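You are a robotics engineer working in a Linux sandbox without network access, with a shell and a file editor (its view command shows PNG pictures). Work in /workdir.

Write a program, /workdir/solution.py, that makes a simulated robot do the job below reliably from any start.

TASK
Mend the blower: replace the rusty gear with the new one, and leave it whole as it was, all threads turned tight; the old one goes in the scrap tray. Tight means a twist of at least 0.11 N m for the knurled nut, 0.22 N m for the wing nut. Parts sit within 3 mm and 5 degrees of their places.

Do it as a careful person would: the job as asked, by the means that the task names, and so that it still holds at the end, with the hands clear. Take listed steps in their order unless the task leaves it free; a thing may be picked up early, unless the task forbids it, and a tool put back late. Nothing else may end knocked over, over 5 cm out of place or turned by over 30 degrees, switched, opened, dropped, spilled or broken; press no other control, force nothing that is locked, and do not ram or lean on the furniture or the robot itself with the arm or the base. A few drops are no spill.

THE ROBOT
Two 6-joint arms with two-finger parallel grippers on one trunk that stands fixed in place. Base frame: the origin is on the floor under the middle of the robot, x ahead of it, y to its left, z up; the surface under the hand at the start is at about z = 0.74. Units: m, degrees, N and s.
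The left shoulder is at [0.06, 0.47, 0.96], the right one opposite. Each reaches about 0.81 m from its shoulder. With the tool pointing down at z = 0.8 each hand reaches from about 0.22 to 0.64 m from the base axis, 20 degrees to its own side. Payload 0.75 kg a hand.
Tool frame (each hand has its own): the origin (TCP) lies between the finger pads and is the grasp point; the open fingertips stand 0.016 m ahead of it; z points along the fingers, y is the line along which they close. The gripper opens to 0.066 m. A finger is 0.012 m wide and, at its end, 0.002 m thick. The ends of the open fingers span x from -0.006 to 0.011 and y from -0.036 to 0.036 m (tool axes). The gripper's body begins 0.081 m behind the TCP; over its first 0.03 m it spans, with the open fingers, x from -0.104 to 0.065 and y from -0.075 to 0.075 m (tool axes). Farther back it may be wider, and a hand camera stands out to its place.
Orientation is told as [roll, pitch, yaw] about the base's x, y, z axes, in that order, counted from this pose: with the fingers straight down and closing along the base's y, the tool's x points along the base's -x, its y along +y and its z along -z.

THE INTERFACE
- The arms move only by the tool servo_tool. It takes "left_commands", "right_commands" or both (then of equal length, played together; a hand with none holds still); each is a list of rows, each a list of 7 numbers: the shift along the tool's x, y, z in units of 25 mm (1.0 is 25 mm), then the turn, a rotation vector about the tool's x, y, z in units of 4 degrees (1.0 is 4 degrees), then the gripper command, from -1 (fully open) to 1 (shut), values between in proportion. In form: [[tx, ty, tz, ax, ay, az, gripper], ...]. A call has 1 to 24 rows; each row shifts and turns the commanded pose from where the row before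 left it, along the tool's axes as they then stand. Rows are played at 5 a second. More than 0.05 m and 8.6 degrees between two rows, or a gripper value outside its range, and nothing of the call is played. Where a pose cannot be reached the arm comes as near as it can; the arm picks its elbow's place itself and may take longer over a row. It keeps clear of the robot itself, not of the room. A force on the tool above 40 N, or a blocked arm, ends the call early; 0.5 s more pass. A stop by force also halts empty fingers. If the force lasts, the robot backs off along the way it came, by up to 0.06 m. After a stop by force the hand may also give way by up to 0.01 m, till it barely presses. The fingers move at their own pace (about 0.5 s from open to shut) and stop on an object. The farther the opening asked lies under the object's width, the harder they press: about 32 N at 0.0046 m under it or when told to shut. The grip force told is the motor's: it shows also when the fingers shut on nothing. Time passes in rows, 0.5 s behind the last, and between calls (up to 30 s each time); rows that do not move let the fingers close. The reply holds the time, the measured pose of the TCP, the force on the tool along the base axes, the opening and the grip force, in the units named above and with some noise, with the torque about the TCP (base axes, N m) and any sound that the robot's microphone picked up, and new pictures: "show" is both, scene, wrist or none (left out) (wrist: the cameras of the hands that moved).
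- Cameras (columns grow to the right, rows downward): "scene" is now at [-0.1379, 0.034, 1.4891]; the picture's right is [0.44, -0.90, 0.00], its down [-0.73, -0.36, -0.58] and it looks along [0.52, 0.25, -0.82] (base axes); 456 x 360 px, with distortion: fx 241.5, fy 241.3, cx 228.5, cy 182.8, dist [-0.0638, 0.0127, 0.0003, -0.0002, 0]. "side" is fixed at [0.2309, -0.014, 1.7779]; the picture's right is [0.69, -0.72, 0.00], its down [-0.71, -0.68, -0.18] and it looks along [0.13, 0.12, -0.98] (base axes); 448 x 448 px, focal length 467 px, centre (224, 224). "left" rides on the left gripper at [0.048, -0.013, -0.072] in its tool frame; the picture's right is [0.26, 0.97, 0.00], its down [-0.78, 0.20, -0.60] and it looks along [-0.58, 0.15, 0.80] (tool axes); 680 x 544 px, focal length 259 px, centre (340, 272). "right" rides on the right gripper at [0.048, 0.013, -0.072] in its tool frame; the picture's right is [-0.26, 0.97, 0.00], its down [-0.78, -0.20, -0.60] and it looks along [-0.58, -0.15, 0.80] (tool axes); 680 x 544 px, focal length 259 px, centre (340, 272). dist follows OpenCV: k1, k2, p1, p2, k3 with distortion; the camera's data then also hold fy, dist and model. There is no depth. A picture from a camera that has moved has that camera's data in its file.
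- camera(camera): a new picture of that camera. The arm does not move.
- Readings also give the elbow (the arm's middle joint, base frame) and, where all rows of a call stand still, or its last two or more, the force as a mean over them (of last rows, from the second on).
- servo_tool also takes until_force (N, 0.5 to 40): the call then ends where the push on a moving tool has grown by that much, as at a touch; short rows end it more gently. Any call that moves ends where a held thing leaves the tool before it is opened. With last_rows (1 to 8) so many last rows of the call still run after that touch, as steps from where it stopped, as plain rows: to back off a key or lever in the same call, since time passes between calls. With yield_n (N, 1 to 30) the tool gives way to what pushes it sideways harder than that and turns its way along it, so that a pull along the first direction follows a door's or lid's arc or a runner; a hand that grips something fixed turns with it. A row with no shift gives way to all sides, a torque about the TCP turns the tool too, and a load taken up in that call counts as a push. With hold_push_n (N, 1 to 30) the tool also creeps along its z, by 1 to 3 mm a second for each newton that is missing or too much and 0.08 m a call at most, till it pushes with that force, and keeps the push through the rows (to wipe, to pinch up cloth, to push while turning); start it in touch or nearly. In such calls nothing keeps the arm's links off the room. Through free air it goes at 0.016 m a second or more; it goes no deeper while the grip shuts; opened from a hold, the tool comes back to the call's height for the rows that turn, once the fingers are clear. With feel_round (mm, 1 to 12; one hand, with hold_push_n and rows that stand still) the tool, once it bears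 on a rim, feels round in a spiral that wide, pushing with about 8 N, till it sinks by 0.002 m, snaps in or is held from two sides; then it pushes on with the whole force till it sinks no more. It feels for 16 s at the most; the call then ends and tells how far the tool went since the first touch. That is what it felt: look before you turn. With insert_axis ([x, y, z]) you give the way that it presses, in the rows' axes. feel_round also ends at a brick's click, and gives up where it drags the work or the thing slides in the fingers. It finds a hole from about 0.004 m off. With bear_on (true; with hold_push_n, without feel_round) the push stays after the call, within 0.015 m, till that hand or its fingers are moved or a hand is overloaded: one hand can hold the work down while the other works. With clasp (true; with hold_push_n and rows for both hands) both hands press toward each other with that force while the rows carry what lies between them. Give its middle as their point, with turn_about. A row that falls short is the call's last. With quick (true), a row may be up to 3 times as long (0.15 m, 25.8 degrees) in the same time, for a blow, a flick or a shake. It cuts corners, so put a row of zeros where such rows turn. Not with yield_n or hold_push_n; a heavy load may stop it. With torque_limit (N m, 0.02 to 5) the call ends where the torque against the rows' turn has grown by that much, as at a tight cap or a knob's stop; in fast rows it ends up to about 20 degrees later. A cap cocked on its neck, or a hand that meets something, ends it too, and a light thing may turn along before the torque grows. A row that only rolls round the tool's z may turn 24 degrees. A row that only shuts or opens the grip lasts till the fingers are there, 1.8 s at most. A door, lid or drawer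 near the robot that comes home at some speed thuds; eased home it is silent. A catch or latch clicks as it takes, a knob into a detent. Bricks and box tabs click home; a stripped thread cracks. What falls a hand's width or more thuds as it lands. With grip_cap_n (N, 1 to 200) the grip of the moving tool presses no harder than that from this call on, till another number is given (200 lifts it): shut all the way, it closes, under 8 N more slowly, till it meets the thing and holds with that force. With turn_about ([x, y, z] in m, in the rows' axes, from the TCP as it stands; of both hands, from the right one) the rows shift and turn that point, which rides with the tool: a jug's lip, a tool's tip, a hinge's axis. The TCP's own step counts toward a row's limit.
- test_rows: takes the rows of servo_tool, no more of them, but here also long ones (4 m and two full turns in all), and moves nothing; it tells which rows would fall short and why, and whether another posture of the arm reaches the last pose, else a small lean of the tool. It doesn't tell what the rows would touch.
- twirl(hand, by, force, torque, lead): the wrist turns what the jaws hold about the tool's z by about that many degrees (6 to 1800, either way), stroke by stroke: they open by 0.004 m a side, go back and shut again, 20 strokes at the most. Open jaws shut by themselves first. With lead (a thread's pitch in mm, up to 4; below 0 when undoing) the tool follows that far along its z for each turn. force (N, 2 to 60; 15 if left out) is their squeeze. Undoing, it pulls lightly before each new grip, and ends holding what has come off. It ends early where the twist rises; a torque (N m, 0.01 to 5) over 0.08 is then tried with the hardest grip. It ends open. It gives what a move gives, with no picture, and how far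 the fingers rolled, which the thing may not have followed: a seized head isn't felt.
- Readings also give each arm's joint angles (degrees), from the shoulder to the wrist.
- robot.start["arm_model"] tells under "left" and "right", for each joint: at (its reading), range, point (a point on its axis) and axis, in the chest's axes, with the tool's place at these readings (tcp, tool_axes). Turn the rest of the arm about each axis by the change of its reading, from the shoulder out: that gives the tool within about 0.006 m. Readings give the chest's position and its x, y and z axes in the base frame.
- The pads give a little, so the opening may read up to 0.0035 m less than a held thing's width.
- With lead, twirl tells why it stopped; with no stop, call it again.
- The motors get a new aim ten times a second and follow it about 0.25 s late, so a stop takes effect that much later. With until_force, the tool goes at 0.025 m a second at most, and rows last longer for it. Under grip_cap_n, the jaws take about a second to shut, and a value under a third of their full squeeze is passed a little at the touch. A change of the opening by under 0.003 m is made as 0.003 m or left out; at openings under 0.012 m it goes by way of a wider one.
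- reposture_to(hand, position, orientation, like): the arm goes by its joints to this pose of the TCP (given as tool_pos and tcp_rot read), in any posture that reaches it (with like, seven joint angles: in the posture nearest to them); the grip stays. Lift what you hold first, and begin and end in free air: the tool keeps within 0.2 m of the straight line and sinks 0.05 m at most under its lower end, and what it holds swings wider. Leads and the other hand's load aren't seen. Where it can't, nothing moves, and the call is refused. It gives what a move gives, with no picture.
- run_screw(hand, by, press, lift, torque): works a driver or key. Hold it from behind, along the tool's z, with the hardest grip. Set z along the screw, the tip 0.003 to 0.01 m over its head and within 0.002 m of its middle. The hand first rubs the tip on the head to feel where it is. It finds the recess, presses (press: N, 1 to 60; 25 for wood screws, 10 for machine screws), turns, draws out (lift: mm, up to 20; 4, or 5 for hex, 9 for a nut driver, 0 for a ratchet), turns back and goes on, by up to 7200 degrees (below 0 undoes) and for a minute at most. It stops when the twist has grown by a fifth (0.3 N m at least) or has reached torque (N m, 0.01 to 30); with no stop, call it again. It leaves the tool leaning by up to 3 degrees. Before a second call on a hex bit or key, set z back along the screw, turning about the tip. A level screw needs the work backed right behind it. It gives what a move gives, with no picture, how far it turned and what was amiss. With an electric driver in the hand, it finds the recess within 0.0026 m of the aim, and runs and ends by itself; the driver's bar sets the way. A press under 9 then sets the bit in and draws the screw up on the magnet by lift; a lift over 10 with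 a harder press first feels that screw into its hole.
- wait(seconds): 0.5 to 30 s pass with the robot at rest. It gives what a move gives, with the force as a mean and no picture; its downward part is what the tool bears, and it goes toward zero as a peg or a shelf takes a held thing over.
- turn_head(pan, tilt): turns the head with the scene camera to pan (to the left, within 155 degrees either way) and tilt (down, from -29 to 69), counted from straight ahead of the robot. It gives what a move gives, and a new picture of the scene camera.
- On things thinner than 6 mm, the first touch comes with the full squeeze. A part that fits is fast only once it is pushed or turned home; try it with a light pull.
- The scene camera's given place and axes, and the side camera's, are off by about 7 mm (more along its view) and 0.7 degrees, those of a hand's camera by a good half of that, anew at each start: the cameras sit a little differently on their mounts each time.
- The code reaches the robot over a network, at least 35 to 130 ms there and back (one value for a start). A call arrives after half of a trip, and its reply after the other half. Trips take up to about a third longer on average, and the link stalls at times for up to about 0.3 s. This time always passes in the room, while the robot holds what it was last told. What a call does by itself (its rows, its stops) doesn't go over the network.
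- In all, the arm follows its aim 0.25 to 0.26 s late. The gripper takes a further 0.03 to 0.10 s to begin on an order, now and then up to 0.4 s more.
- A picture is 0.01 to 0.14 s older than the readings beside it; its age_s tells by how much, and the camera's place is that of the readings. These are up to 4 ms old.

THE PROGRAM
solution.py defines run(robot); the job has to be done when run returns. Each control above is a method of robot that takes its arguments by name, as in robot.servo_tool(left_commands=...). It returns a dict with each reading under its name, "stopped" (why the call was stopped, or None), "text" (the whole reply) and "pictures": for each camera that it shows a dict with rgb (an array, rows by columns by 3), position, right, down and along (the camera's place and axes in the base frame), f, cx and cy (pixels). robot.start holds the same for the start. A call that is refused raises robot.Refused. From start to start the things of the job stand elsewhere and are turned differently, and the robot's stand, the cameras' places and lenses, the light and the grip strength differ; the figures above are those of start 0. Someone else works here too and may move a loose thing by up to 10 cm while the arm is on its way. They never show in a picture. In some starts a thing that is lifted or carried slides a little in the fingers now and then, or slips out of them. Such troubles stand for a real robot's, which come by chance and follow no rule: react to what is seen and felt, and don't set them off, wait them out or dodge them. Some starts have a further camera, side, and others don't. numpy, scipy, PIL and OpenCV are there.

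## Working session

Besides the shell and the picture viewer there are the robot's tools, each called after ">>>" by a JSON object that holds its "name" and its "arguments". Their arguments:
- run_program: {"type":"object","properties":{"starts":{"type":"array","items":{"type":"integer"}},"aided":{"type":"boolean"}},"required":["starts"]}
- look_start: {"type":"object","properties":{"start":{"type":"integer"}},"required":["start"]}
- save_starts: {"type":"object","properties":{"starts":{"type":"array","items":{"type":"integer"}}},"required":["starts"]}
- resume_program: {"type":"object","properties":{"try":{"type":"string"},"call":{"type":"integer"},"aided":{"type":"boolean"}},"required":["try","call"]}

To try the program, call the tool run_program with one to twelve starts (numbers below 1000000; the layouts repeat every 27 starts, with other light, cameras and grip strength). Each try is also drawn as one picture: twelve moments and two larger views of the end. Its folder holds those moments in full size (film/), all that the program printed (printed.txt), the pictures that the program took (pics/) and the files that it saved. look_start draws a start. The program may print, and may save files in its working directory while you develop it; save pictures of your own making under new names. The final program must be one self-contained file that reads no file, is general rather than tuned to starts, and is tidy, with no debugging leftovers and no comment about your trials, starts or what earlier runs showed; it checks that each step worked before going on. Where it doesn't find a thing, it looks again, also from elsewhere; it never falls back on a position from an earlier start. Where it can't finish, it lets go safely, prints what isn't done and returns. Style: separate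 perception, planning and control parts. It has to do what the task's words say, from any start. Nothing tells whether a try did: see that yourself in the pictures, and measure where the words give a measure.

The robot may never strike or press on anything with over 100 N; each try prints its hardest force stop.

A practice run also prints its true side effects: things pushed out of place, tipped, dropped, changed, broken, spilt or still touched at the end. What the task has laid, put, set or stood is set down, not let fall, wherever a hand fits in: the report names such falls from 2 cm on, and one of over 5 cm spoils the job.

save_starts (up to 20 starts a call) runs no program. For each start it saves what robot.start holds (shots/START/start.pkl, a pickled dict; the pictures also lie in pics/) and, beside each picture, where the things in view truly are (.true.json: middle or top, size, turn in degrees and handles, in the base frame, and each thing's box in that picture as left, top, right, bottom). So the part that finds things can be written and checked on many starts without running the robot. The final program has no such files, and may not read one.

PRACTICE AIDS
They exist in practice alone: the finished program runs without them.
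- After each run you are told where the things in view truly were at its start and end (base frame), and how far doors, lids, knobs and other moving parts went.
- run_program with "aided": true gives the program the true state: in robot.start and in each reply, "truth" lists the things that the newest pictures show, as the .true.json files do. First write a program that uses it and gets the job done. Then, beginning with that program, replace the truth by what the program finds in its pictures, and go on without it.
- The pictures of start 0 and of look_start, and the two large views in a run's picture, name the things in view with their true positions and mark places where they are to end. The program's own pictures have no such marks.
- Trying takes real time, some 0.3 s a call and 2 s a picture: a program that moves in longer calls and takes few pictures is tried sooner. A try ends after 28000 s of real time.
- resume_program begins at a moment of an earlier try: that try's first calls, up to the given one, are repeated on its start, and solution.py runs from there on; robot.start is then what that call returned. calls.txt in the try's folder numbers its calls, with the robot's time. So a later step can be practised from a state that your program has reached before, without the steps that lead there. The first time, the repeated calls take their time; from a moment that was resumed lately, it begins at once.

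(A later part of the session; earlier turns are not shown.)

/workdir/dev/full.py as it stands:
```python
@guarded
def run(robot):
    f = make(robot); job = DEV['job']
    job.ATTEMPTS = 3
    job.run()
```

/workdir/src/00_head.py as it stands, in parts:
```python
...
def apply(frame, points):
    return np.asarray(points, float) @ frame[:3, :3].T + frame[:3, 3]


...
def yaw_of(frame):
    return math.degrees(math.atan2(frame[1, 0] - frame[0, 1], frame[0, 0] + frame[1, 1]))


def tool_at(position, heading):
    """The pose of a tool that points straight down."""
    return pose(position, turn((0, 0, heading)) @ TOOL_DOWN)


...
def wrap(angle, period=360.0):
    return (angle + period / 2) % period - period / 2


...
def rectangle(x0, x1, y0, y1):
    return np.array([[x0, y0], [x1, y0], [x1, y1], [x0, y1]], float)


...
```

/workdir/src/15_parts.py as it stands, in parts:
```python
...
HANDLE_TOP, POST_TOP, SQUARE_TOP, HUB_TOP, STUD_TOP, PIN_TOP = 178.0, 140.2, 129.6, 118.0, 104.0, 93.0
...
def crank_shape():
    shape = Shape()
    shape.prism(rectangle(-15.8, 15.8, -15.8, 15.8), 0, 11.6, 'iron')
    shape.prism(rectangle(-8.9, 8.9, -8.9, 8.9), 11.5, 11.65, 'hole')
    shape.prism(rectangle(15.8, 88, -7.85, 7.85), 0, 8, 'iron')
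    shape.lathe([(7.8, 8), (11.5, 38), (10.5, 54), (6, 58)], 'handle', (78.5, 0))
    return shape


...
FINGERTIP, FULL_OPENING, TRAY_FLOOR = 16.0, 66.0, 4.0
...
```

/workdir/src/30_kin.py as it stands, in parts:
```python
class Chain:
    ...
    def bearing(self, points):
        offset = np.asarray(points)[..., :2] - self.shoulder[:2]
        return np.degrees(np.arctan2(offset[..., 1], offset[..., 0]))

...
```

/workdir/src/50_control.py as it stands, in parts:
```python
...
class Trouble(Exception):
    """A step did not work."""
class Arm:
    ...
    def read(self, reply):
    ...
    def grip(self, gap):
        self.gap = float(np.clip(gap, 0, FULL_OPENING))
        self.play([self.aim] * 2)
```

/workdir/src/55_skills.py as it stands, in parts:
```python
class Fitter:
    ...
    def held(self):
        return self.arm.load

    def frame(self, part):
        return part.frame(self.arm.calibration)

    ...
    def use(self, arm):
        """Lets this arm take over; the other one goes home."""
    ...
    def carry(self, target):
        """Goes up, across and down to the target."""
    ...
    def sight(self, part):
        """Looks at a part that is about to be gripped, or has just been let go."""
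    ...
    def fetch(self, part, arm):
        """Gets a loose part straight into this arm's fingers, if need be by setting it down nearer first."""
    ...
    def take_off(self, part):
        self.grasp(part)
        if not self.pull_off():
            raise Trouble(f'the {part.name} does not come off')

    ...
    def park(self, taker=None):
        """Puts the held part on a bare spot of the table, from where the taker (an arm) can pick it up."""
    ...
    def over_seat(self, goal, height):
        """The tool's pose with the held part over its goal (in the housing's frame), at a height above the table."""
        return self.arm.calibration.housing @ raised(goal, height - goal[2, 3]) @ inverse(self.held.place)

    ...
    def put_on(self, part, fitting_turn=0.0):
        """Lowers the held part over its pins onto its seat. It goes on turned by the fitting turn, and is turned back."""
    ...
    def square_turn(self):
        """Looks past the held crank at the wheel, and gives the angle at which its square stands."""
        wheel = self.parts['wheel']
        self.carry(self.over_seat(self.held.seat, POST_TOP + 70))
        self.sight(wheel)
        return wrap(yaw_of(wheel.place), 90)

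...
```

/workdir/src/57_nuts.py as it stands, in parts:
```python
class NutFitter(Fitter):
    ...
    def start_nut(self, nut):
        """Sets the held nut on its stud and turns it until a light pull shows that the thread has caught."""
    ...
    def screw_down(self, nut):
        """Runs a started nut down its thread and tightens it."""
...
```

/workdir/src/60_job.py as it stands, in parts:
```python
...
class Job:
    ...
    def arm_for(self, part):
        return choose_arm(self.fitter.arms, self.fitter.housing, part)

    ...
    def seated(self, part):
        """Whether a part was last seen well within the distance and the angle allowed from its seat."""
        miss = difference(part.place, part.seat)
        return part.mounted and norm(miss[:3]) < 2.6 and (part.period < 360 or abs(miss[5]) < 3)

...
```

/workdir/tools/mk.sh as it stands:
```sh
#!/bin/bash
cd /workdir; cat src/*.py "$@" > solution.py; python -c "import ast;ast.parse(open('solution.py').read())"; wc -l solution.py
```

```bash
cd /workdir; cat src/50_control.py src/57_nuts.py src/60_job.py
```

```text
# ======================================================================================
# Control
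# ======================================================================================

class Trouble(Exception):
    """A step did not work."""


class Arm:
    """One arm. Poses given to it are true poses of the tool; it makes up for offsets and joint friction."""

    def __init__(self, robot, side):
        self.robot, self.side, self.chain = robot, side, Chain(robot.start, side)
        self.calibration, self.load, self.gap, self.aim_known = None, None, FULL_OPENING, False
        self.senses, self.home = np.zeros(6), tool_at(self.chain.shoulder * (0, 1, 0) + (330, 0, 1070), 0)
        self.read(robot.start)
        self.aim = self.joints

    def read(self, reply):
        def reading(name):
            return np.asarray(reply[f'{self.side}_{name}'], float)

        rotation = Rotation.from_euler('xyz', reading('tcp_rot'), degrees=True).as_matrix() @ TOOL_DOWN
        self.told = pose(reading('tool_pos') * 1000, rotation)
        self.joints = self.chain.solve(self.told, reading('joint angles')[Chain.JOINTS])
        self.force, self.torque = reading('wrist_force'), reading('wrist_torque')
        self.opening, self.squeeze = 1000 * float(reading('opening')), float(reading('finger_force'))
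        self.reply = reply
        frame, slopes = self.chain.motion(self.joints)
        wrist = apply(frame, self.chain.wrist)
        self.moments = (np.degrees(slopes[:3]).T + np.cross(slopes[3:].T, wrist - frame[:3, 3]))[:3] @ self.force / 1000
        self.reach = norm((wrist - self.chain.shoulder)[:2]) / 1000

    @property
    def push(self):
        """The downward push of the tool in newtons, beyond the friction of a sinking shoulder."""
        return -(self.moments[1] + 0.6) / self.reach - 1.5

    @property
    def pull(self):
        """The upward pull, beyond the friction of a rising shoulder."""
        return (self.moments[1] - 1.1) / self.reach - 3.2

    @property
    def tool(self):
        return self.calibration.tool(self.joints)

    @property
    def tip(self):
        """The point that is steered, as a pose in the tool's frame: the foot of the load, if there is one."""
        return pose(self.load.place[:3, 3]) if self.load else np.eye(4)

    @property
    def swivel(self):
        return -self.chain.roll_sign * self.joints[5]

    @property
    def stop(self):
        """Why the last call was stopped; empty if it was not."""
        return self.reply['stopped'] or ''

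    def heading_for(self, point, swivel):
        """The heading of the tool over a point at which the wrist is rolled so far."""
        heading = self.chain.bearing(point)
        return heading + swivel + self.chain.roll_sign * self.joints_for(tool_at(point, heading))[5]

    def joints_for(self, tool):
        seed = self.joints.copy()
        seed[5] += self.chain.roll_sign * yaw_of(inverse(self.tool) @ tool)
        joints = self.calibration.joints_for(tool, seed)
        joints[5] = wrap(joints[5])
        return joints

    def leads(self, joints, senses):
        """How far the aim of each joint has to lead it for it to turn in these senses (-1 to 1)."""
        reach = norm((apply(self.chain.forward(joints), self.chain.wrist) - self.chain.shoulder)[:2]) / 1000
        forward = np.array([0.14, 0.35 - 1.3 * reach, 0.1, 0.1, 0.3, 0.15])
        backward = np.array([-0.15, -0.45 - 4.0 * reach, -0.75, -0.1, -0.2, -0.2])
        return (forward + backward) / 2 + senses * (forward - backward) / 2

    def reposture(self, told):
        """Goes through free air to a pose as the readings tell it, by a call that makes the commanded pose known."""
        angles = Rotation.from_matrix(told[:3, :3] @ TOOL_DOWN).as_euler('xyz', degrees=True)
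        like = np.insert(self.chain.solve(told, self.joints * (1, 1, 1, 1, 1, told is not self.home)), 2, 0)
        self.read(self.robot.reposture_to(hand=self.side, position=(told[:3, 3] / 1000).tolist(),
                                          orientation=angles.tolist(), like=like.tolist()))
        self.aim, self.aim_known = self.chain.solve(told, self.joints), not self.stop

    def play(self, aims, **options):
        """Plays one row for each aim (six joint angles). False if the robot stopped short."""
        for first in range(0, len(aims), 24):
            rows, last = [], self.chain.forward(self.aim)
            for aim in aims[first:first + 24]:
                following = self.chain.forward(aim)
                step, last = inverse(last) @ following, following
                rows.append([*(step[:3, 3] / 25), *(turn_vector(step) / 4), 1 - 2 * self.gap / FULL_OPENING])
            self.read(self.robot.servo_tool(**{f'{self.side}_commands': np.array(rows).tolist()}, **options))
            if self.stop or 'out of reach' in self.reply['text']:
                self.aim, self.aim_known = self.joints, False
                return False
            self.aim = aims[first:first + 24][-1]
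        return True

    def ramp(self, first, aim, shift=30.0, angle=7.5):
        """Aims that lead from the first to this one, with the tool on a straight line."""
        start, end = self.chain.forward(first), self.chain.forward(aim)
        change = aim - first
        swing = math.hypot(abs(change[5] - change[0]), norm(turn_vector(start.T[:3, :3] @ end[:3, :3])[:2]))
        count = max(1, math.ceil(max(norm(end[:3, 3] - start[:3, 3]) / shift, swing / angle)))
        aims = []
        for share in np.arange(1, count) / count:
            guess = first + share * change
            position = start[:3, 3] + share * (end[:3, 3] - start[:3, 3])
            aims.append(self.chain.solve(pose(position, self.chain.forward(guess)[:3, :3]), guess))
        return aims + [aim]

    def step(self, target):
        """One short move toward the target. Sideways errors are taken up by the stiff joints alone."""
        frame, slopes = self.chain.motion(self.joints, self.tip)
        error = difference(self.chain.forward(self.joints_for(target)) @ self.tip, frame)
        outward = unit(np.r_[(frame[:3, 3] - self.chain.shoulder)[:2], 0])
        error[:3] -= 0.3 * (error[:3] @ outward) * outward
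        wanted = np.zeros(6)
        wanted[2] = np.linalg.solve(slopes, error * (0, 0, 1, 0, 0, 0))[2] * np.clip((self.joints[2] - 40) / 15, 0, 1)
        wanted[[0, 1, 4]] = np.linalg.solve(slopes[:3, [0, 1, 4]], error[:3] - slopes[:3, 2] * wanted[2])
        wanted[5] = (error[5] - slopes[5] @ wanted) / slopes[5, 5]
        lead = self.aim - self.joints
        turning = np.abs(wanted) > (0.03, 0.12, 0.25, np.inf, np.inf, 0.3)
        senses = np.where(turning, np.sign(wanted), self.senses)
        edge = self.leads(self.joints, senses * (0.6, 0.75, 0.7, 0, 0, 1))
        jumps = turning & ((senses != self.senses) | (np.arange(6) == 0)) & (senses * (edge - lead) > 0)
        if jumps[1]:
            lead[4] = self.leads(self.joints, -0.7 * senses[1])[4]
        lead[jumps], self.senses = edge[jumps], senses
        wanted[5] *= turning[5]
        start = self.joints + lead
        return self.play((self.ramp(self.aim, start) if jumps[1] else []) + self.ramp(start, start + wanted, 8, 6))

    def miss(self, target):
        return difference(target @ self.tip, self.tool @ self.tip)

    def travel(self, target, shift=30.0):
        """Moves on a straight line, by so many millimetres a row; it ends within a few of the target."""
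        goal = self.joints_for(self.chain.reachable(target, self.tip))
        self.senses = np.where(np.abs(goal - self.joints) > 0.4, np.sign(goal - self.joints), 0)
        start = self.joints + self.leads(self.joints, self.senses)
        if not self.play(self.ramp(self.aim, start) + self.ramp(start, goal + self.leads(goal, self.senses), shift)):
            raise Trouble(f'the {self.side} arm was stopped on its way')

    def rise(self, height, shift=10.0):
        self.travel(raised(self.tool, height), shift)

    def settle(self, target, tolerance, slack=1.0):
        """Steps until the tool is within tolerance of the target sideways, and within slack in height."""
        for _ in range(8):
            miss = self.miss(target)
            if norm(miss[:2]) < tolerance and abs(miss[2]) < slack and abs(miss[5]) < 1.5 * tolerance:
                return True
            self.step(target if abs(miss[2]) > slack / 2 else raised(target, -miss[2]))
        return False

    def lower(self, target, beyond=0.0, force=5.0, stride=2.5):
        """Sinks to the target in ever shorter steps, and so far beyond it. False if something bears the tool before."""
        for _ in range(50):
            height = -self.miss(target)[2]
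            if height < 0.7 - beyond:
                return True
            if not self.step(raised(target, max(height - max(0.45 * height, stride), -beyond))):
                return False
            if self.push > force * (1 if height + self.miss(target)[2] < 0.5 else 2):
                return False
        return False

    def lift(self, height, force=5.0, stride=2.5):
        """Rises in short steps. False if something holds the tool back."""
        target = raised(self.tool, height)
        for _ in range(30):
            left = self.miss(target)[2]
            if left < 1.5:
                return True
            if not self.step(raised(target, min(0.0, stride - left))):
                return False
            if self.pull > force and left - self.miss(target)[2] < 0.5:
                return False
        return False

    def ease(self, push=None):
        """Takes the strain off the joints, or leaves only a downward push of so many newtons."""
        self.senses = np.zeros(6)
        lead = self.leads(self.joints, self.senses)
        if push is not None:
            lead[1:3] = self.leads(self.joints, np.array([0, 1, 0, 0, 0, 0]))[1:3] + push * self.reach * np.array([0.21, 0.05])
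        self.play(self.ramp(self.aim, self.joints + lead))

    def feel_round(self):
        """Circles under a light push until a load that bears on a rim slips in, and pushes it on."""
        self.ease(2)
        self.play([self.aim] * 2, hold_push_n=8, feel_round=3)
        self.aim, self.aim_known = self.joints, False
        self.ease()

    def spin(self, swivel, rate=24.0, **options):
        """Rolls the wrist alone, by so many degrees a row. False if it was stopped."""
        change = np.r_[np.zeros(5), -self.chain.roll_sign * swivel - self.aim[5]]
        count = max(1, math.ceil(abs(change[5]) / rate + 1e-6))
        return self.play([self.aim + change * row / count for row in range(1, count + 1)], **options)

    def grip(self, gap):
        self.gap = float(np.clip(gap, 0, FULL_OPENING))
        self.play([self.aim] * 2)


class NutFitter(Fitter):
    """Also runs nuts off and on. A wing nut is turned by its ears, and pinched only where it is nearly loose."""

    EAR_SLACK = {1: 36.0, -1: 50.0}

    def sight_nut(self, nut):
        """Learns how far up its stud a nut is, and where its ears stand."""
        view, expected = self.watch(), nut.place
        turns = [(0, 0, angle) for angle in range(-90, 90, 6)] if nut.period else [(0, 0, 0)]
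        if not view.sight(nut, (0.5, 0.5, 1.0), (0.5, 0.5, 5), turns=turns):
            raise Trouble(f'the {nut.name} is not on its thread')
        seen = nut.place
        nut.place = upright(*nut.seat[:2, 3], (expected[2, 3] + seen[2, 3]) / 2, yaw_of(seen))
        nut.unwound += wrap(yaw_of(seen) - yaw_of(expected), 180) if nut.period else 0.0

    def come_to_nut(self, nut):
        self.arm.grip(nut.grip.gap)
        point = apply(self.frame(nut), (0, 0, 50))
        if norm((self.arm.tool[:3, 3] - point)[:2]) > 5:
            self.carry(tool_at(point, self.arm.chain.bearing(point)))
            self.sight_nut(nut)

    def approach_nut(self, nut, sense, pinch):
        """Brings the open fingers round a nut, with the wrist rolled back for a stroke in this sense."""
        arm, start = self.arm, -sense * SWIVEL_LIMIT

        def target(height):
            return arm.chain.reachable(tool_at(apply(self.frame(nut), (0, 0, height)), heading_of(arm.tool)))

        def astride():
            return start + sense * (sense * (arm.swivel + yaw_of(self.frame(nut)) - heading_of(arm.tool) - start) % 180)

        arm.grip(nut.grip.gap if pinch else 26)
        if nut.period:
            arm.travel(target(48), 12)
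            for _ in range(3):
                arm.spin(astride())
                self.sight_nut(nut)
                if abs(wrap(astride() - arm.swivel, 180)) < (6 if pinch else 15):
                    break
        else:
            arm.spin(start)
            self.sight_nut(nut)
        if pinch:
            arm.lower(target(nut.grip.z))
            arm.settle(target(nut.grip.z), 0.8, 1.3)
        else:
            arm.travel(target(28), 8)
            arm.settle(target(26), 1.5, 3)
        if norm(arm.miss(target(nut.grip.z if pinch else 26))[:3]) > (3 if pinch else 5):
            raise Trouble(f'the hand did not get down to the {nut.name}')

    def turn_nut(self, nut, swivel, slack=0.0, **options):
        """Rolls the wrist to this swivel; the nut follows after the slack. False if the wrist was stopped."""
        before = self.arm.swivel
        done = self.arm.spin(swivel, **options)
        angle = math.copysign(max(abs(self.arm.swivel - before) - slack, 0), swivel - before)
        nut.place, nut.unwound = nut.place @ upright(0, 0, angle / 360 * THREAD_PITCH, angle), nut.unwound + angle
        return done

    def stroke(self, nut, sense, pinch, **options):
        """Turns a nut as far as the wrist rolls, counter-clockwise for sense 1. False if the wrist was stopped."""
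        self.approach_nut(nut, sense, pinch)
        if pinch:
            self.close_on(nut)
        self.arm.ease()
        ahead = sense * wrap(yaw_of(self.frame(nut)) - heading_of(self.arm.tool), 180)
        return self.turn_nut(nut, sense * SWIVEL_LIMIT, 0 if pinch else self.EAR_SLACK[sense] + ahead, **options)

    def leave_ears(self, sense):
        self.arm.spin(self.arm.swivel - 20 * sense)

    def unscrew(self, nut):
        """Ends with the nut in the fingers."""
        arm = self.arm
        self.come_to_nut(nut)
        for _ in range(24):
            pinch = not nut.period or nut.unwound > 4.6 * 360
            self.stroke(nut, 1, pinch)
            if not pinch:
                self.leave_ears(1)
            elif nut.unwound > 5.8 * 360:
                place = nut.place
                self.take(nut)
                if arm.lift(10, 4, 1.5) and self.look().sight_held(nut):
                    return
                arm.ease()
                self.release(place, True)
        raise Trouble(f'the {nut.name} does not come off')

    def start_nut(self, nut):
        """Sets the held nut on its stud and turns it until a light pull shows that the thread has caught."""
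        arm, housing = self.arm, self.arm.calibration.housing
        heading = arm.heading_for(apply(housing @ nut.seat, (0, 0, 30)), SWIVEL_LIMIT - 2)
        goal = nut.seat @ upright(0, 0, 0, heading - heading_of(arm.tool) + yaw_of(self.frame(nut)) - yaw_of(housing))
        for offset in SEARCH_OFFSETS[:5]:
            self.come_over(goal)
            self.line_up(goal, nut.gates[0] + 3)
            arm.lower(pose((*offset, 0)) @ self.over_seat(goal, nut.seat[2, 3] + 7), 4, 4, 1.5)
            arm.ease(4)
            turned = arm.spin(-SWIVEL_LIMIT, torque_limit=nut.tight)
            caught = not arm.lift(6, 4, 1.5)
            self.check_hold()
            if caught:
                arm.ease()
            if caught and turned:
                return self.release_on_pins()
            arm.spin(SWIVEL_LIMIT - 2)
        raise Trouble(f'the {nut.name} does not catch its thread')

    def tighten(self, nut):
        """Turns on in small steps until the wrist bears twice the twist that counts as tight, beyond its friction."""
        arm = self.arm
        while arm.swivel > -SWIVEL_LIMIT:
            self.turn_nut(nut, -arm.chain.roll_sign * arm.aim[5] - 2)
            if arm.torque[2] > 2 * nut.tight + 0.08:
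                return True
            if arm.stop:
                break
        return False

    def screw_down(self, nut):
        """Runs a started nut down its thread and tightens it."""
        arm, pinch = self.arm, not nut.period
        self.come_to_nut(nut)
        for _ in range(24):
            near = nut.place[2, 3] - nut.seat[2, 3] < 2.2
            tight = not self.stroke(nut, -1, pinch, rate=8 if near else 24, torque_limit=nut.tight) and self.tighten(nut)
            if not pinch:
                self.leave_ears(-1)
            if tight:
                arm.grip(nut.grip.gap)
                arm.rise(30)
                self.sight_nut(nut)
                if nut.place[2, 3] - nut.seat[2, 3] > 2:
                    raise Trouble(f'the {nut.name} has seized above its seat')
                return
        raise Trouble(f'the {nut.name} does not get tight')


# ======================================================================================
# The job
# ======================================================================================

class Job:
    """The steps in their order. Each one starts from whatever state an earlier attempt has left."""

    ATTEMPTS = 5

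    def __init__(self, robot):
        self.robot, self.fitter = robot, NutFitter(robot)
        self.parts = parts = self.fitter.parts
        stack = [parts[key] for key in ('knurl', 'crank', 'inner', 'outer', 'bridge', 'wheel')]
        self.steps = [('find the blower', self.fitter.survey)]
        self.steps += [(f'take off the {part.name}', partial(self.strip, part)) for part in stack + [parts['rusty']]]
        self.steps += [(f'put on the {part.name}', partial(self.build, part)) for part in [parts['new']] + stack[::-1]]
        self.steps += [('put the rusty gear in the scrap tray', self.scrap), ('clear the hands', self.fitter.go_home)]

    def arm_for(self, part):
        return choose_arm(self.fitter.arms, self.fitter.housing, part)

    def strip(self, part):
        fitter, tray = self.fitter, self.parts['tray']
        if not part.mounted:
            return
        fitter.use(self.arm_for(part))
        if part.tight:
            fitter.unscrew(part)
        else:
            fitter.take_off(part)
        fitter.park(self.arm_for(tray) if part is self.parts['rusty'] else None)

    def seated(self, part):
        """Whether a part was last seen well within the distance and the angle allowed from its seat."""
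        miss = difference(part.place, part.seat)
        return part.mounted and norm(miss[:3]) < 2.6 and (part.period < 360 or abs(miss[5]) < 3)

    def build(self, part):
        fitter = self.fitter
        if part.mounted:
            fitter.use(self.arm_for(part))
        else:
            fitter.fetch(part, self.arm_for(part))
        if part.tight:
            if part.holder:
                fitter.start_nut(part)
            return fitter.screw_down(part)
        if part.mounted and not self.seated(part):
            fitter.take_off(part)
        if part.holder:
            fitter.put_on(part, fitter.square_turn() if part is self.parts['crank'] else 0.0)
        if not self.seated(part):
            raise Trouble(f'the {part.name} is not on its seat')

    def scrap(self):
        fitter, gear, tray = self.fitter, self.parts['rusty'], self.parts['tray']
        fitter.locate(tray, self.arm_for(tray))
        if not lies_in_tray(gear, tray):
            fitter.fetch(gear, fitter.arm)
            if not fitter.find(tray):
                raise Trouble('the scrap tray is gone')
            fitter.set_down(choose_yaw(fitter.arm, gear, raised(tray.place, TRAY_FLOOR), fitter.obstacles()))
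        if not (fitter.look_closely(tray, 14) and lies_in_tray(gear, tray) and fitter.look().sight_loose(gear)):
            raise Trouble('the rusty gear is not in the scrap tray')

    def attempt(self, step):
        """Tries a step until it works. False if it does not."""
        for attempt in range(self.ATTEMPTS):
            try:
                if attempt:
                    self.fitter.recover()
                step()
                return True
            except (Trouble, self.robot.Refused) as trouble:
                print(f'Trouble: {trouble}.')
        return False

    def give_up(self):
        """Sets down what the hand holds and withdraws it."""
        self.fitter.fallen = None
        if self.fitter.arm:
            self.attempt(self.fitter.recover)
            self.attempt(self.fitter.go_home)

    def run(self):
        while self.steps and self.attempt(self.steps[0][1]):
            print(f'Done: {self.steps.pop(0)[0]}.')
        if self.steps:
            self.give_up()
            print('Not done: ' + '; '.join(name for name, _ in self.steps) + '.')


def run(robot):
    Job(robot).run()
```

```bash
cd /workdir; cat src/55_skills.py
```

```text
class Fitter:
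    """Finds, picks, sets down and mounts parts, with one arm at a time."""

    def __init__(self, robot):
        self.robot, self.parts, self.table = robot, job_parts(), TableMap()
        self.arms = [Arm(robot, side) for side in ('left', 'right')]
        self.arm, self.housing, self.fallen = None, None, None

    @property
    def held(self):
        return self.arm.load

    def frame(self, part):
        return part.frame(self.arm.calibration)

    def obstacles(self, but=None):
        return obstacle_points(self.arm.calibration, self.parts.values(), self.table, but)

    def look(self):
        picture = Picture(self.robot.camera(camera=self.arm.side)['pictures'][self.arm.side])
        return View(self.arm, picture, list(self.parts.values()))

    def watch(self):
        """A view of the blower, from which the hand's place beside it has been learnt."""
        for _ in range(2):
            if (view := self.look()).sight_housing():
                self.housing = self.arm.calibration.housing
                return view
        raise Trouble('the blower is not where it was')

    def survey(self):
        """Clears the head camera's view and looks with it for the blower, the new gear and the tray."""
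        for arm in self.arms:
            arm.reposture(arm.home)
        blower = [(HOUSING, np.eye(4))] + [(part.shape, part.place) for part in self.parts.values() if part.mounted]
        for pan, tilt in ((5, 55), (35, 55), (-30, 55), (5, 40)):
            picture = Picture(self.robot.turn_head(pan=pan, tilt=tilt)['pictures']['scene'])
            if self.housing is None:
                self.housing = spot(picture, blower, 360, 8)
            missing = [part for part in self.parts.values() if part.place is None]
            for part in missing if self.housing is not None else []:
                part.place = spot(picture, [(part.shape, np.eye(4))], part.period, 6,
                                  [(shape, self.housing @ place) for shape, place in blower])
            if self.housing is not None and all(part.place is not None for part in missing):
                break
        if self.housing is None:
            raise Trouble('the blower was not found')

    def use(self, arm):
        """Lets this arm take over; the other one goes home."""
        if arm is not self.arm:
            if self.arm:
                self.go_home()
            self.arm = arm
        if arm.calibration is None:
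            self.calibrate()

    def go_home(self):
        if self.arm.calibration:
            self.carry(self.arm.home)
        self.arm.reposture(self.arm.home)

    def calibrate(self):
        """Learns the working arm's errors from its fingers and the blower, and maps its side of the table."""
        arm = self.arm
        arm.grip(FULL_OPENING)
        picture = Picture(self.robot.camera(camera=arm.side)['pictures'][arm.side])
        arm.calibration = Calibration(arm.chain, inverse(arm.told) @ picture.told, self.housing)
        views = [View(arm, picture, list(self.parts.values()))]
        fingers_seen, sightings = views[0].sight_fingers(), 0
        for height, swivel in ((300, 0), (250, 55), (230, -45), (215, 10), (280, -80), (260, 90), (240, -15)):
            arm.travel(vantage(arm.chain, arm.calibration.housing[:3, 3], height if sightings else 300, swivel))
            views.append(self.look())
            fingers_seen = fingers_seen or views[-1].sight_fingers()
            sightings += views[-1].sight_housing()
            if sightings == 4:
                break
        if sightings < 3 or not fingers_seen:
            arm.calibration = None
            raise Trouble(f'the {arm.side} hand camera could not make out the blower and the fingers')
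        self.housing = arm.calibration.housing
        for view in views:
            self.table.update(view)

    def cruise(self):
        """The height at which the hand and its load clear everything on the table."""
        hang = apply(self.held.place, self.held.shape.corners)[:, 2].max() if self.held else 0
        return TABLE_TOP + (HANDLE_TOP if self.parts['crank'].mounted else POST_TOP) + 25 + max(hang, FINGERTIP)

    def go_up(self):
        """Rises into free air."""
        arm = self.arm
        if arm.tool[2, 3] < self.cruise() - 8:
            arm.rise(self.cruise() - arm.tool[2, 3], 20)
        if not arm.aim_known:
            arm.reposture(arm.told)

    def carry(self, target):
        """Goes up, across and down to the target."""
        arm, cruise = self.arm, self.cruise()
        if norm(arm.miss(target)[:2]) > 30 or abs(arm.miss(target)[5]) > 20:
            self.go_up()
            if target[2, 3] < cruise - 4:
                arm.travel(raised(target, cruise - target[2, 3]))
        arm.travel(target, 20)
        self.check_hold()

    def check_hold(self):
        part = self.held
        if part and self.arm.opening < part.grip.width - 5:
            frame, self.fallen = self.frame(part), part
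            self.release(upright(*frame[:2, 3], TABLE_TOP, yaw_of(frame)))
            raise Trouble(f'the {part.name} slipped out of the fingers')

    def look_closely(self, part, reach):
        """Hovers over a loose part's place; true if it is seen there."""
        point, obstacles = part.place[:3, 3], self.obstacles()
        height = 130 if part.grip else 190
        self.carry(max((vantage(self.arm.chain, point, height, swivel) for swivel in range(-150, 151, 30)),
                       key=lambda tool: merit(self.arm, tool, FULL_OPENING, obstacles) + 30 * shows_well(tool, point)))
        return self.look().sight_loose(part, reach)

    def find(self, part):
        """Looks for a loose part where it was last seen, from higher up, and then all over this arm's side."""
        chain, last = self.arm.chain, part.place
        self.arm.grip(0 if self.held else FULL_OPENING)
        if last is not None and self.look_closely(part, 24):
            return True
        near = [vantage(chain, last[:3, 3], 240, swivel) for swivel in (-70, 70)] if last is not None else []
        for index, tool in enumerate(near + lookouts(chain)):
            self.carry(tool)
            view = self.look()
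            centre, reach = (last[:3, 3], 130) if index < len(near) else (apply(tool, (-40, 0, 0)), 280)
            if view.search(part, centre, reach) and self.look_closely(part, 30):
                return True
            part.place = last
            self.table.update(view)
        return False

    def locate(self, part, arm):
        """Finds a loose part, and ends with an arm that reaches it: the given one, if that does."""
        def order():
            point = (self.housing if part.place is None else part.place)[:3, 3]
            return sorted(self.arms, key=lambda other: max(other.chain.distance(point), FAR_REACH) - (other is arm))

        for seeker in order():
            self.use(seeker)
            if self.find(part):
                break
        else:
            raise Trouble(f'the {part.name} was not found')
        if order()[0] is not self.arm:
            self.use(order()[0])
            if not self.find(part):
                raise Trouble(f'the {part.name} was not found again')

    def sight(self, part):
        """Looks at a part that is about to be gripped, or has just been let go."""
        if not part.mounted:
            found = self.look().sight_loose(part, 8)
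        elif part is self.parts['crank']:
            turns = [(0, tilt, yaw) for tilt in (0, 3, 6) for yaw in range(-12, 13, 3)]
            part.place = upright(*part.place[:3, 3], yaw_of(part.place))
            found = self.watch().sight(part, (0.8, 0.8, 1.5), 3, turns=turns)
        else:
            found = self.watch().sight(part, (0.5, 0.5, 2), 2) or part is self.parts['rusty']
        if not found:
            raise Trouble(f'the {part.name} is not where it was')

    def grasp(self, part):
        arm = self.arm
        heading = choose_grip(arm, part, self.obstacles(part))

        def target():
            return arm.chain.reachable(grip_pose(part, self.frame(part), heading))

        arm.grip(part.grip.gap)
        self.carry(raised(target(), 35))
        self.sight(part)
        arm.lower(raised(target(), 4))
        self.sight(part)
        arm.lower(target())
        arm.settle(target(), 0.8, 1.3)
        if norm(arm.miss(target())[:3]) > 3:
            raise Trouble(f'the hand did not get down to the {part.name}')
        self.close_on(part)
        self.take(part)

    def close_on(self, part):
        self.arm.grip(0)
        if abs(self.arm.opening - part.grip.width) > 2.5:
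            raise Trouble(f'the fingers did not close on the {part.name} as they should')

    def take(self, part):
        place = inverse(self.arm.tool) @ self.frame(part)
        place[1, 3] -= apply(place, (0, 0, part.grip.z - 12))[1]
        part.place, part.holder, part.mounted, self.arm.load = place, self.arm, False, part

    def release(self, place, mounted=False):
        self.held.place, self.held.mounted, self.held.holder, self.arm.load = place, mounted, None, None

    def release_on_pins(self):
        """Notes that the held part stays on its pins, at the height and turn that it has now."""
        place = inverse(self.arm.calibration.housing) @ self.frame(self.held)
        self.release(upright(*self.held.seat[:2, 3], place[2, 3], yaw_of(place)), True)

    def sight_held(self, view):
        self.check_hold()
        if not view.sight_held(self.held) and not self.look().sight_held(self.held):
            raise Trouble(f'the {self.held.name} cannot be made out in the fingers')

    def fetch(self, part, arm):
        """Gets a loose part straight into this arm's fingers, if need be by setting it down nearer first."""
        for _ in range(3):
            self.locate(part, arm)
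            self.grasp(part)
            self.arm.rise(15, 5)
            self.sight_held(self.look())
            if self.arm is arm and tilt_of(TOOL_DOWN @ part.place[:3, :3]) < 4:
                return
            self.park(arm)
        raise Trouble(f'the {part.name} does not sit straight in the fingers')

    def pull_off(self):
        """Lifts the held part off its pins. False if it sticks."""
        arm, part = self.arm, self.held
        free = TABLE_TOP + part.gates[0] + 6
        if not arm.lift(5, 16):
            return False
        arm.rise(max(free + 10 - self.frame(part)[2, 3], 0), 5)
        self.check_hold()
        return arm.lift(free - self.frame(part)[2, 3], 16)

    def take_off(self, part):
        self.grasp(part)
        if not self.pull_off():
            raise Trouble(f'the {part.name} does not come off')

    def let_go(self, on_pins=False):
        """Opens the fingers round the held part where it stands, and lifts them clear."""
        arm, part = self.arm, self.held
        arm.ease()
        if on_pins:
            self.release_on_pins()
        else:
            self.release(upright(*self.frame(part)[:3, 3], yaw_of(self.frame(part))))
        arm.grip(part.grip.gap)
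        arm.rise(35)

    def set_down(self, frame):
        """Stands the held part at a pose, feeling for the ground."""
        arm, part = self.arm, self.held
        self.carry(raised(frame @ inverse(part.place), 20))
        self.look().sight_held(part)
        self.check_hold()
        if arm.lower(frame @ inverse(part.place), 14) or self.frame(part)[2, 3] > frame[2, 3] + 12:
            raise Trouble(f'the {part.name} did not come to stand')
        self.let_go()
        self.look().sight_loose(part)

    def park(self, taker=None):
        """Puts the held part on a bare spot of the table, from where the taker (an arm) can pick it up."""
        arm, part = self.arm, self.held
        self.go_up()
        self.check_hold()
        self.look().sight_held(part)
        for _ in range(4):
            frame = choose_parking(arm, taker or arm, part, self.table, self.obstacles())
            if frame is None:
                break
            above = frame @ inverse(part.place)
            self.carry(raised(above, self.cruise() - above[2, 3]))
            self.table.update(self.look())
            room = self.table.room(self.obstacles())
            if spare_room(self.table, room, part, frame[None, :3, 3], np.array([yaw_of(frame)]))[0] > 5:
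                return self.set_down(frame)
        raise Trouble(f'there is no room on the table for the {part.name}')

    def over_seat(self, goal, height):
        """The tool's pose with the held part over its goal (in the housing's frame), at a height above the table."""
        return self.arm.calibration.housing @ raised(goal, height - goal[2, 3]) @ inverse(self.held.place)

    def straighten(self, goal, height):
        """Leans the tool so that a part that has swung in the fingers stands upright again."""
        if tilt_of(TOOL_DOWN @ self.held.place[:3, :3]) > 18:
            raise Trouble(f'the {self.held.name} has swung round in the fingers')
        if tilt_of(self.frame(self.held)) > 2.5:
            self.arm.travel(self.over_seat(goal, height), 5)

    def line_up(self, goal, height):
        """Brings the held part over its pins, checked by a picture taken there."""
        self.straighten(goal, max(self.height(self.held), height + 3))
        self.arm.lower(self.over_seat(goal, height))
        for _ in range(3):
            self.sight_held(self.watch())
            miss = self.arm.miss(self.over_seat(goal, height))
            if norm(miss[:2]) < 0.5 and abs(miss[5]) * self.held.radius < 35:
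                break
            self.arm.settle(self.over_seat(goal, height), 0.35, 4)

    def come_over(self, goal):
        """Carries the held part to above its pins, upright."""
        for height in (22, 10):
            self.carry(self.over_seat(goal, self.held.gates[0] + height))
            self.sight_held(self.watch())

    def height(self, part, x=0.0):
        """How high above the table a part's foot is, at a place along it."""
        return apply(self.frame(part), (x, 0, 0))[2] - self.arm.calibration.housing[2, 3]

    def past(self, gate):
        """Whether the held part has gone well over the pins that end at this height."""
        pins = [POST_X] if gate > STUD_TOP else STUD_XS
        holes = np.subtract(pins, BRIDGE_X) if self.held is self.parts['bridge'] else [0]
        return max(self.height(self.held, x) for x in holes) < gate - 2.5

    def pass_gate(self, goal, gate):
        """Lowers the held part past the top of a pin. Where it bears on that, it is lifted and tried again beside
        it; a part that is held on its axis feels round first."""
        arm, part = self.arm, self.held
        for offset in SEARCH_OFFSETS:
            aside = pose((*offset, 0)) @ goal
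            self.line_up(aside, gate + 3.5)
            passed = arm.lower(self.over_seat(aside, gate - 5), 0, 4, 2)
            if not passed and part.period < 360:
                arm.feel_round()
            self.sight_held(self.watch())
            if self.past(gate):
                return self.straighten(goal, self.height(part))
            arm.lift(gate + 5 - self.height(part), 16)
        raise Trouble(f'the {part.name} does not go onto its pins')

    def put_on(self, part, fitting_turn=0.0):
        """Lowers the held part over its pins onto its seat. It goes on turned by the fitting turn, and is turned back."""
        arm, housing, seat = self.arm, self.arm.calibration.housing, part.seat[2, 3]
        final = inverse(housing) @ choose_yaw(arm, part, housing @ part.seat, self.obstacles())
        goal = final @ upright(0, 0, 0, fitting_turn)
        self.come_over(goal)
        for gate in part.gates[len(part.gates) > 1:]:
            self.pass_gate(goal, gate)
        if self.height(part) > seat + 16:
            arm.travel(self.over_seat(goal, seat + 12), 5)
        arm.lower(self.over_seat(goal, seat), 5)
        if abs(fitting_turn) > 1:
            arm.spin(arm.swivel - fitting_turn, 4)
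        self.sight_held(self.watch())
        if self.height(part) > seat + 2.5:
            raise Trouble(f'the {part.name} does not go down onto its seat')
        self.let_go(True)
        self.sight(part)

    def square_turn(self):
        """Looks past the held crank at the wheel, and gives the angle at which its square stands."""
        wheel = self.parts['wheel']
        self.carry(self.over_seat(self.held.seat, POST_TOP + 70))
        self.sight(wheel)
        return wrap(yaw_of(wheel.place), 90)

    def recover(self):
        """Leaves the hand empty and in free air, and finds a part that has fallen."""
        arm = self.arm
        if arm is None or arm.calibration is None:
            return
        try:
            self.check_hold()
        except Trouble as trouble:
            print(f'Trouble: {trouble}.')
        if part := self.held:
            place = inverse(arm.calibration.housing) @ self.frame(part)
            on_pins = norm((place - part.seat)[:2, 3]) < 8 and place[2, 3] < part.gates[0] + 2
            if on_pins and not self.pull_off():
                self.let_go(True)
            else:
                self.park()
        arm.grip(max(arm.gap, arm.opening + 12 * (arm.gap == 0)))
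        self.go_up()
        if self.fallen:
            self.find_fallen(self.fallen)
            self.fallen = None

    def find_fallen(self, part):
        """Looks for a part that has slipped out of the fingers, first on its pins."""
        last, seat = part.place, apply(self.arm.calibration.housing, part.seat[:3, 3])
        if norm(last[:2, 3] - seat[:2]) < 30:
            self.arm.grip(FULL_OPENING)
            self.carry(vantage(self.arm.chain, seat, self.cruise() - TABLE_TOP, np.clip(self.arm.swivel, -150, 150)))
            view, yaw = self.watch(), yaw_of(last) - yaw_of(self.arm.calibration.housing)
            part.place, part.mounted = upright(*part.seat[:2, 3], part.seat[2, 3] + 7 * bool(part.tight), yaw), True
            turns = [(0, 0, angle) for angle in range(-45, 46, 5)] if part.period else [(0, 0, 0)]
            if view.sight(part, (0.5, 0.5, 2), 3, (0, 0, 6), turns):
                return
            part.place, part.mounted = last, False
        self.locate(part, self.arm)
```

```bash
cd /workdir; python - <<'E'
import re
def sub(p,a,b):
    s=open(p).read(); assert s.count(a)==1,(p,a,s.count(a)); open(p,'w').write(s.replace(a,b))
sub('src/15_parts.py',"rectangle(15.8, 88, -7.85, 7.85), 0, 8, 'iron'","rectangle(15.8, 88, -7.5, 7.5), 0, 7.8, 'iron'")
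sub('src/55_skills.py','''        """Looks past the held crank at the wheel, and gives the angle at which its square stands."""
        wheel = self.parts['wheel']
        self.carry(self.over_seat(self.held.seat, POST_TOP + 70))
        self.sight(wheel)
        return wrap(yaw_of(wheel.place), 90)
''','''        """Looks closely at the mounted wheel, and gives the angle at which its square stands."""
        arm, wheel = self.arm, self.parts['wheel']
        point = apply(self.frame(wheel), (0, 0, wheel.grip.z + 45))
        arm.grip(FULL_OPENING)
        self.carry(tool_at(point, arm.chain.bearing(point) + np.clip(arm.swivel, -150, 150)))
        self.sight(wheel)
        return wrap(yaw_of(wheel.place), 90)
''')
sub('src/60_job.py','''        fitter = self.fitter
        if part.mounted:
            fitter.use(self.arm_for(part))
        else:
            fitter.fetch(part, self.arm_for(part))
        if part.tight:
            if part.holder:
                fitter.start_nut(part)
            return fitter.screw_down(part)
        if part.mounted and not self.seated(part):
            fitter.take_off(part)
        if part.holder:
            fitter.put_on(part, fitter.square_turn() if part is self.parts['crank'] else 0.0)
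        if not self.seated(part):
            raise Trouble(f'the {part.name} is not on its seat')
''','''        fitter, arm = self.fitter, self.arm_for(part)
        if part.mounted and not self.seated(part):
            fitter.use(arm)
            fitter.take_off(part)
            fitter.park()
        if not part.mounted:
            fitting_turn = fitter.square_turn(arm) if part is self.parts['crank'] else 0.0
            fitter.fetch(part, arm)
            fitter.put_on(part, fitting_turn)
        if not self.seated(part):
            raise Trouble(f'the {part.name} is not on its seat')

    def fasten(self, nut):
        fitter, arm = self.fitter, self.arm_for(nut)
        if not nut.mounted:
            fitter.fetch(nut, arm)
            fitter.start_nut(nut)
        fitter.use(arm)
        fitter.screw_down(nut)
''')
sub('src/60_job.py',"partial(self.build, part)) for part in [parts['new']] + stack[::-1]]","partial(self.fasten if part.tight else self.build, part))\n                       for part in [parts['new']] + stack[::-1]]")
sub('src/55_skills.py',"def square_turn(self):","def square_turn(self, arm):")
sub('src/55_skills.py',"        arm, wheel = self.arm, self.parts['wheel']\n        point","        self.use(arm)\n        wheel = self.parts['wheel']\n        point")
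E
tools/mk.sh dev/h.py dev/full.py
```

```text
2050 solution.py
```

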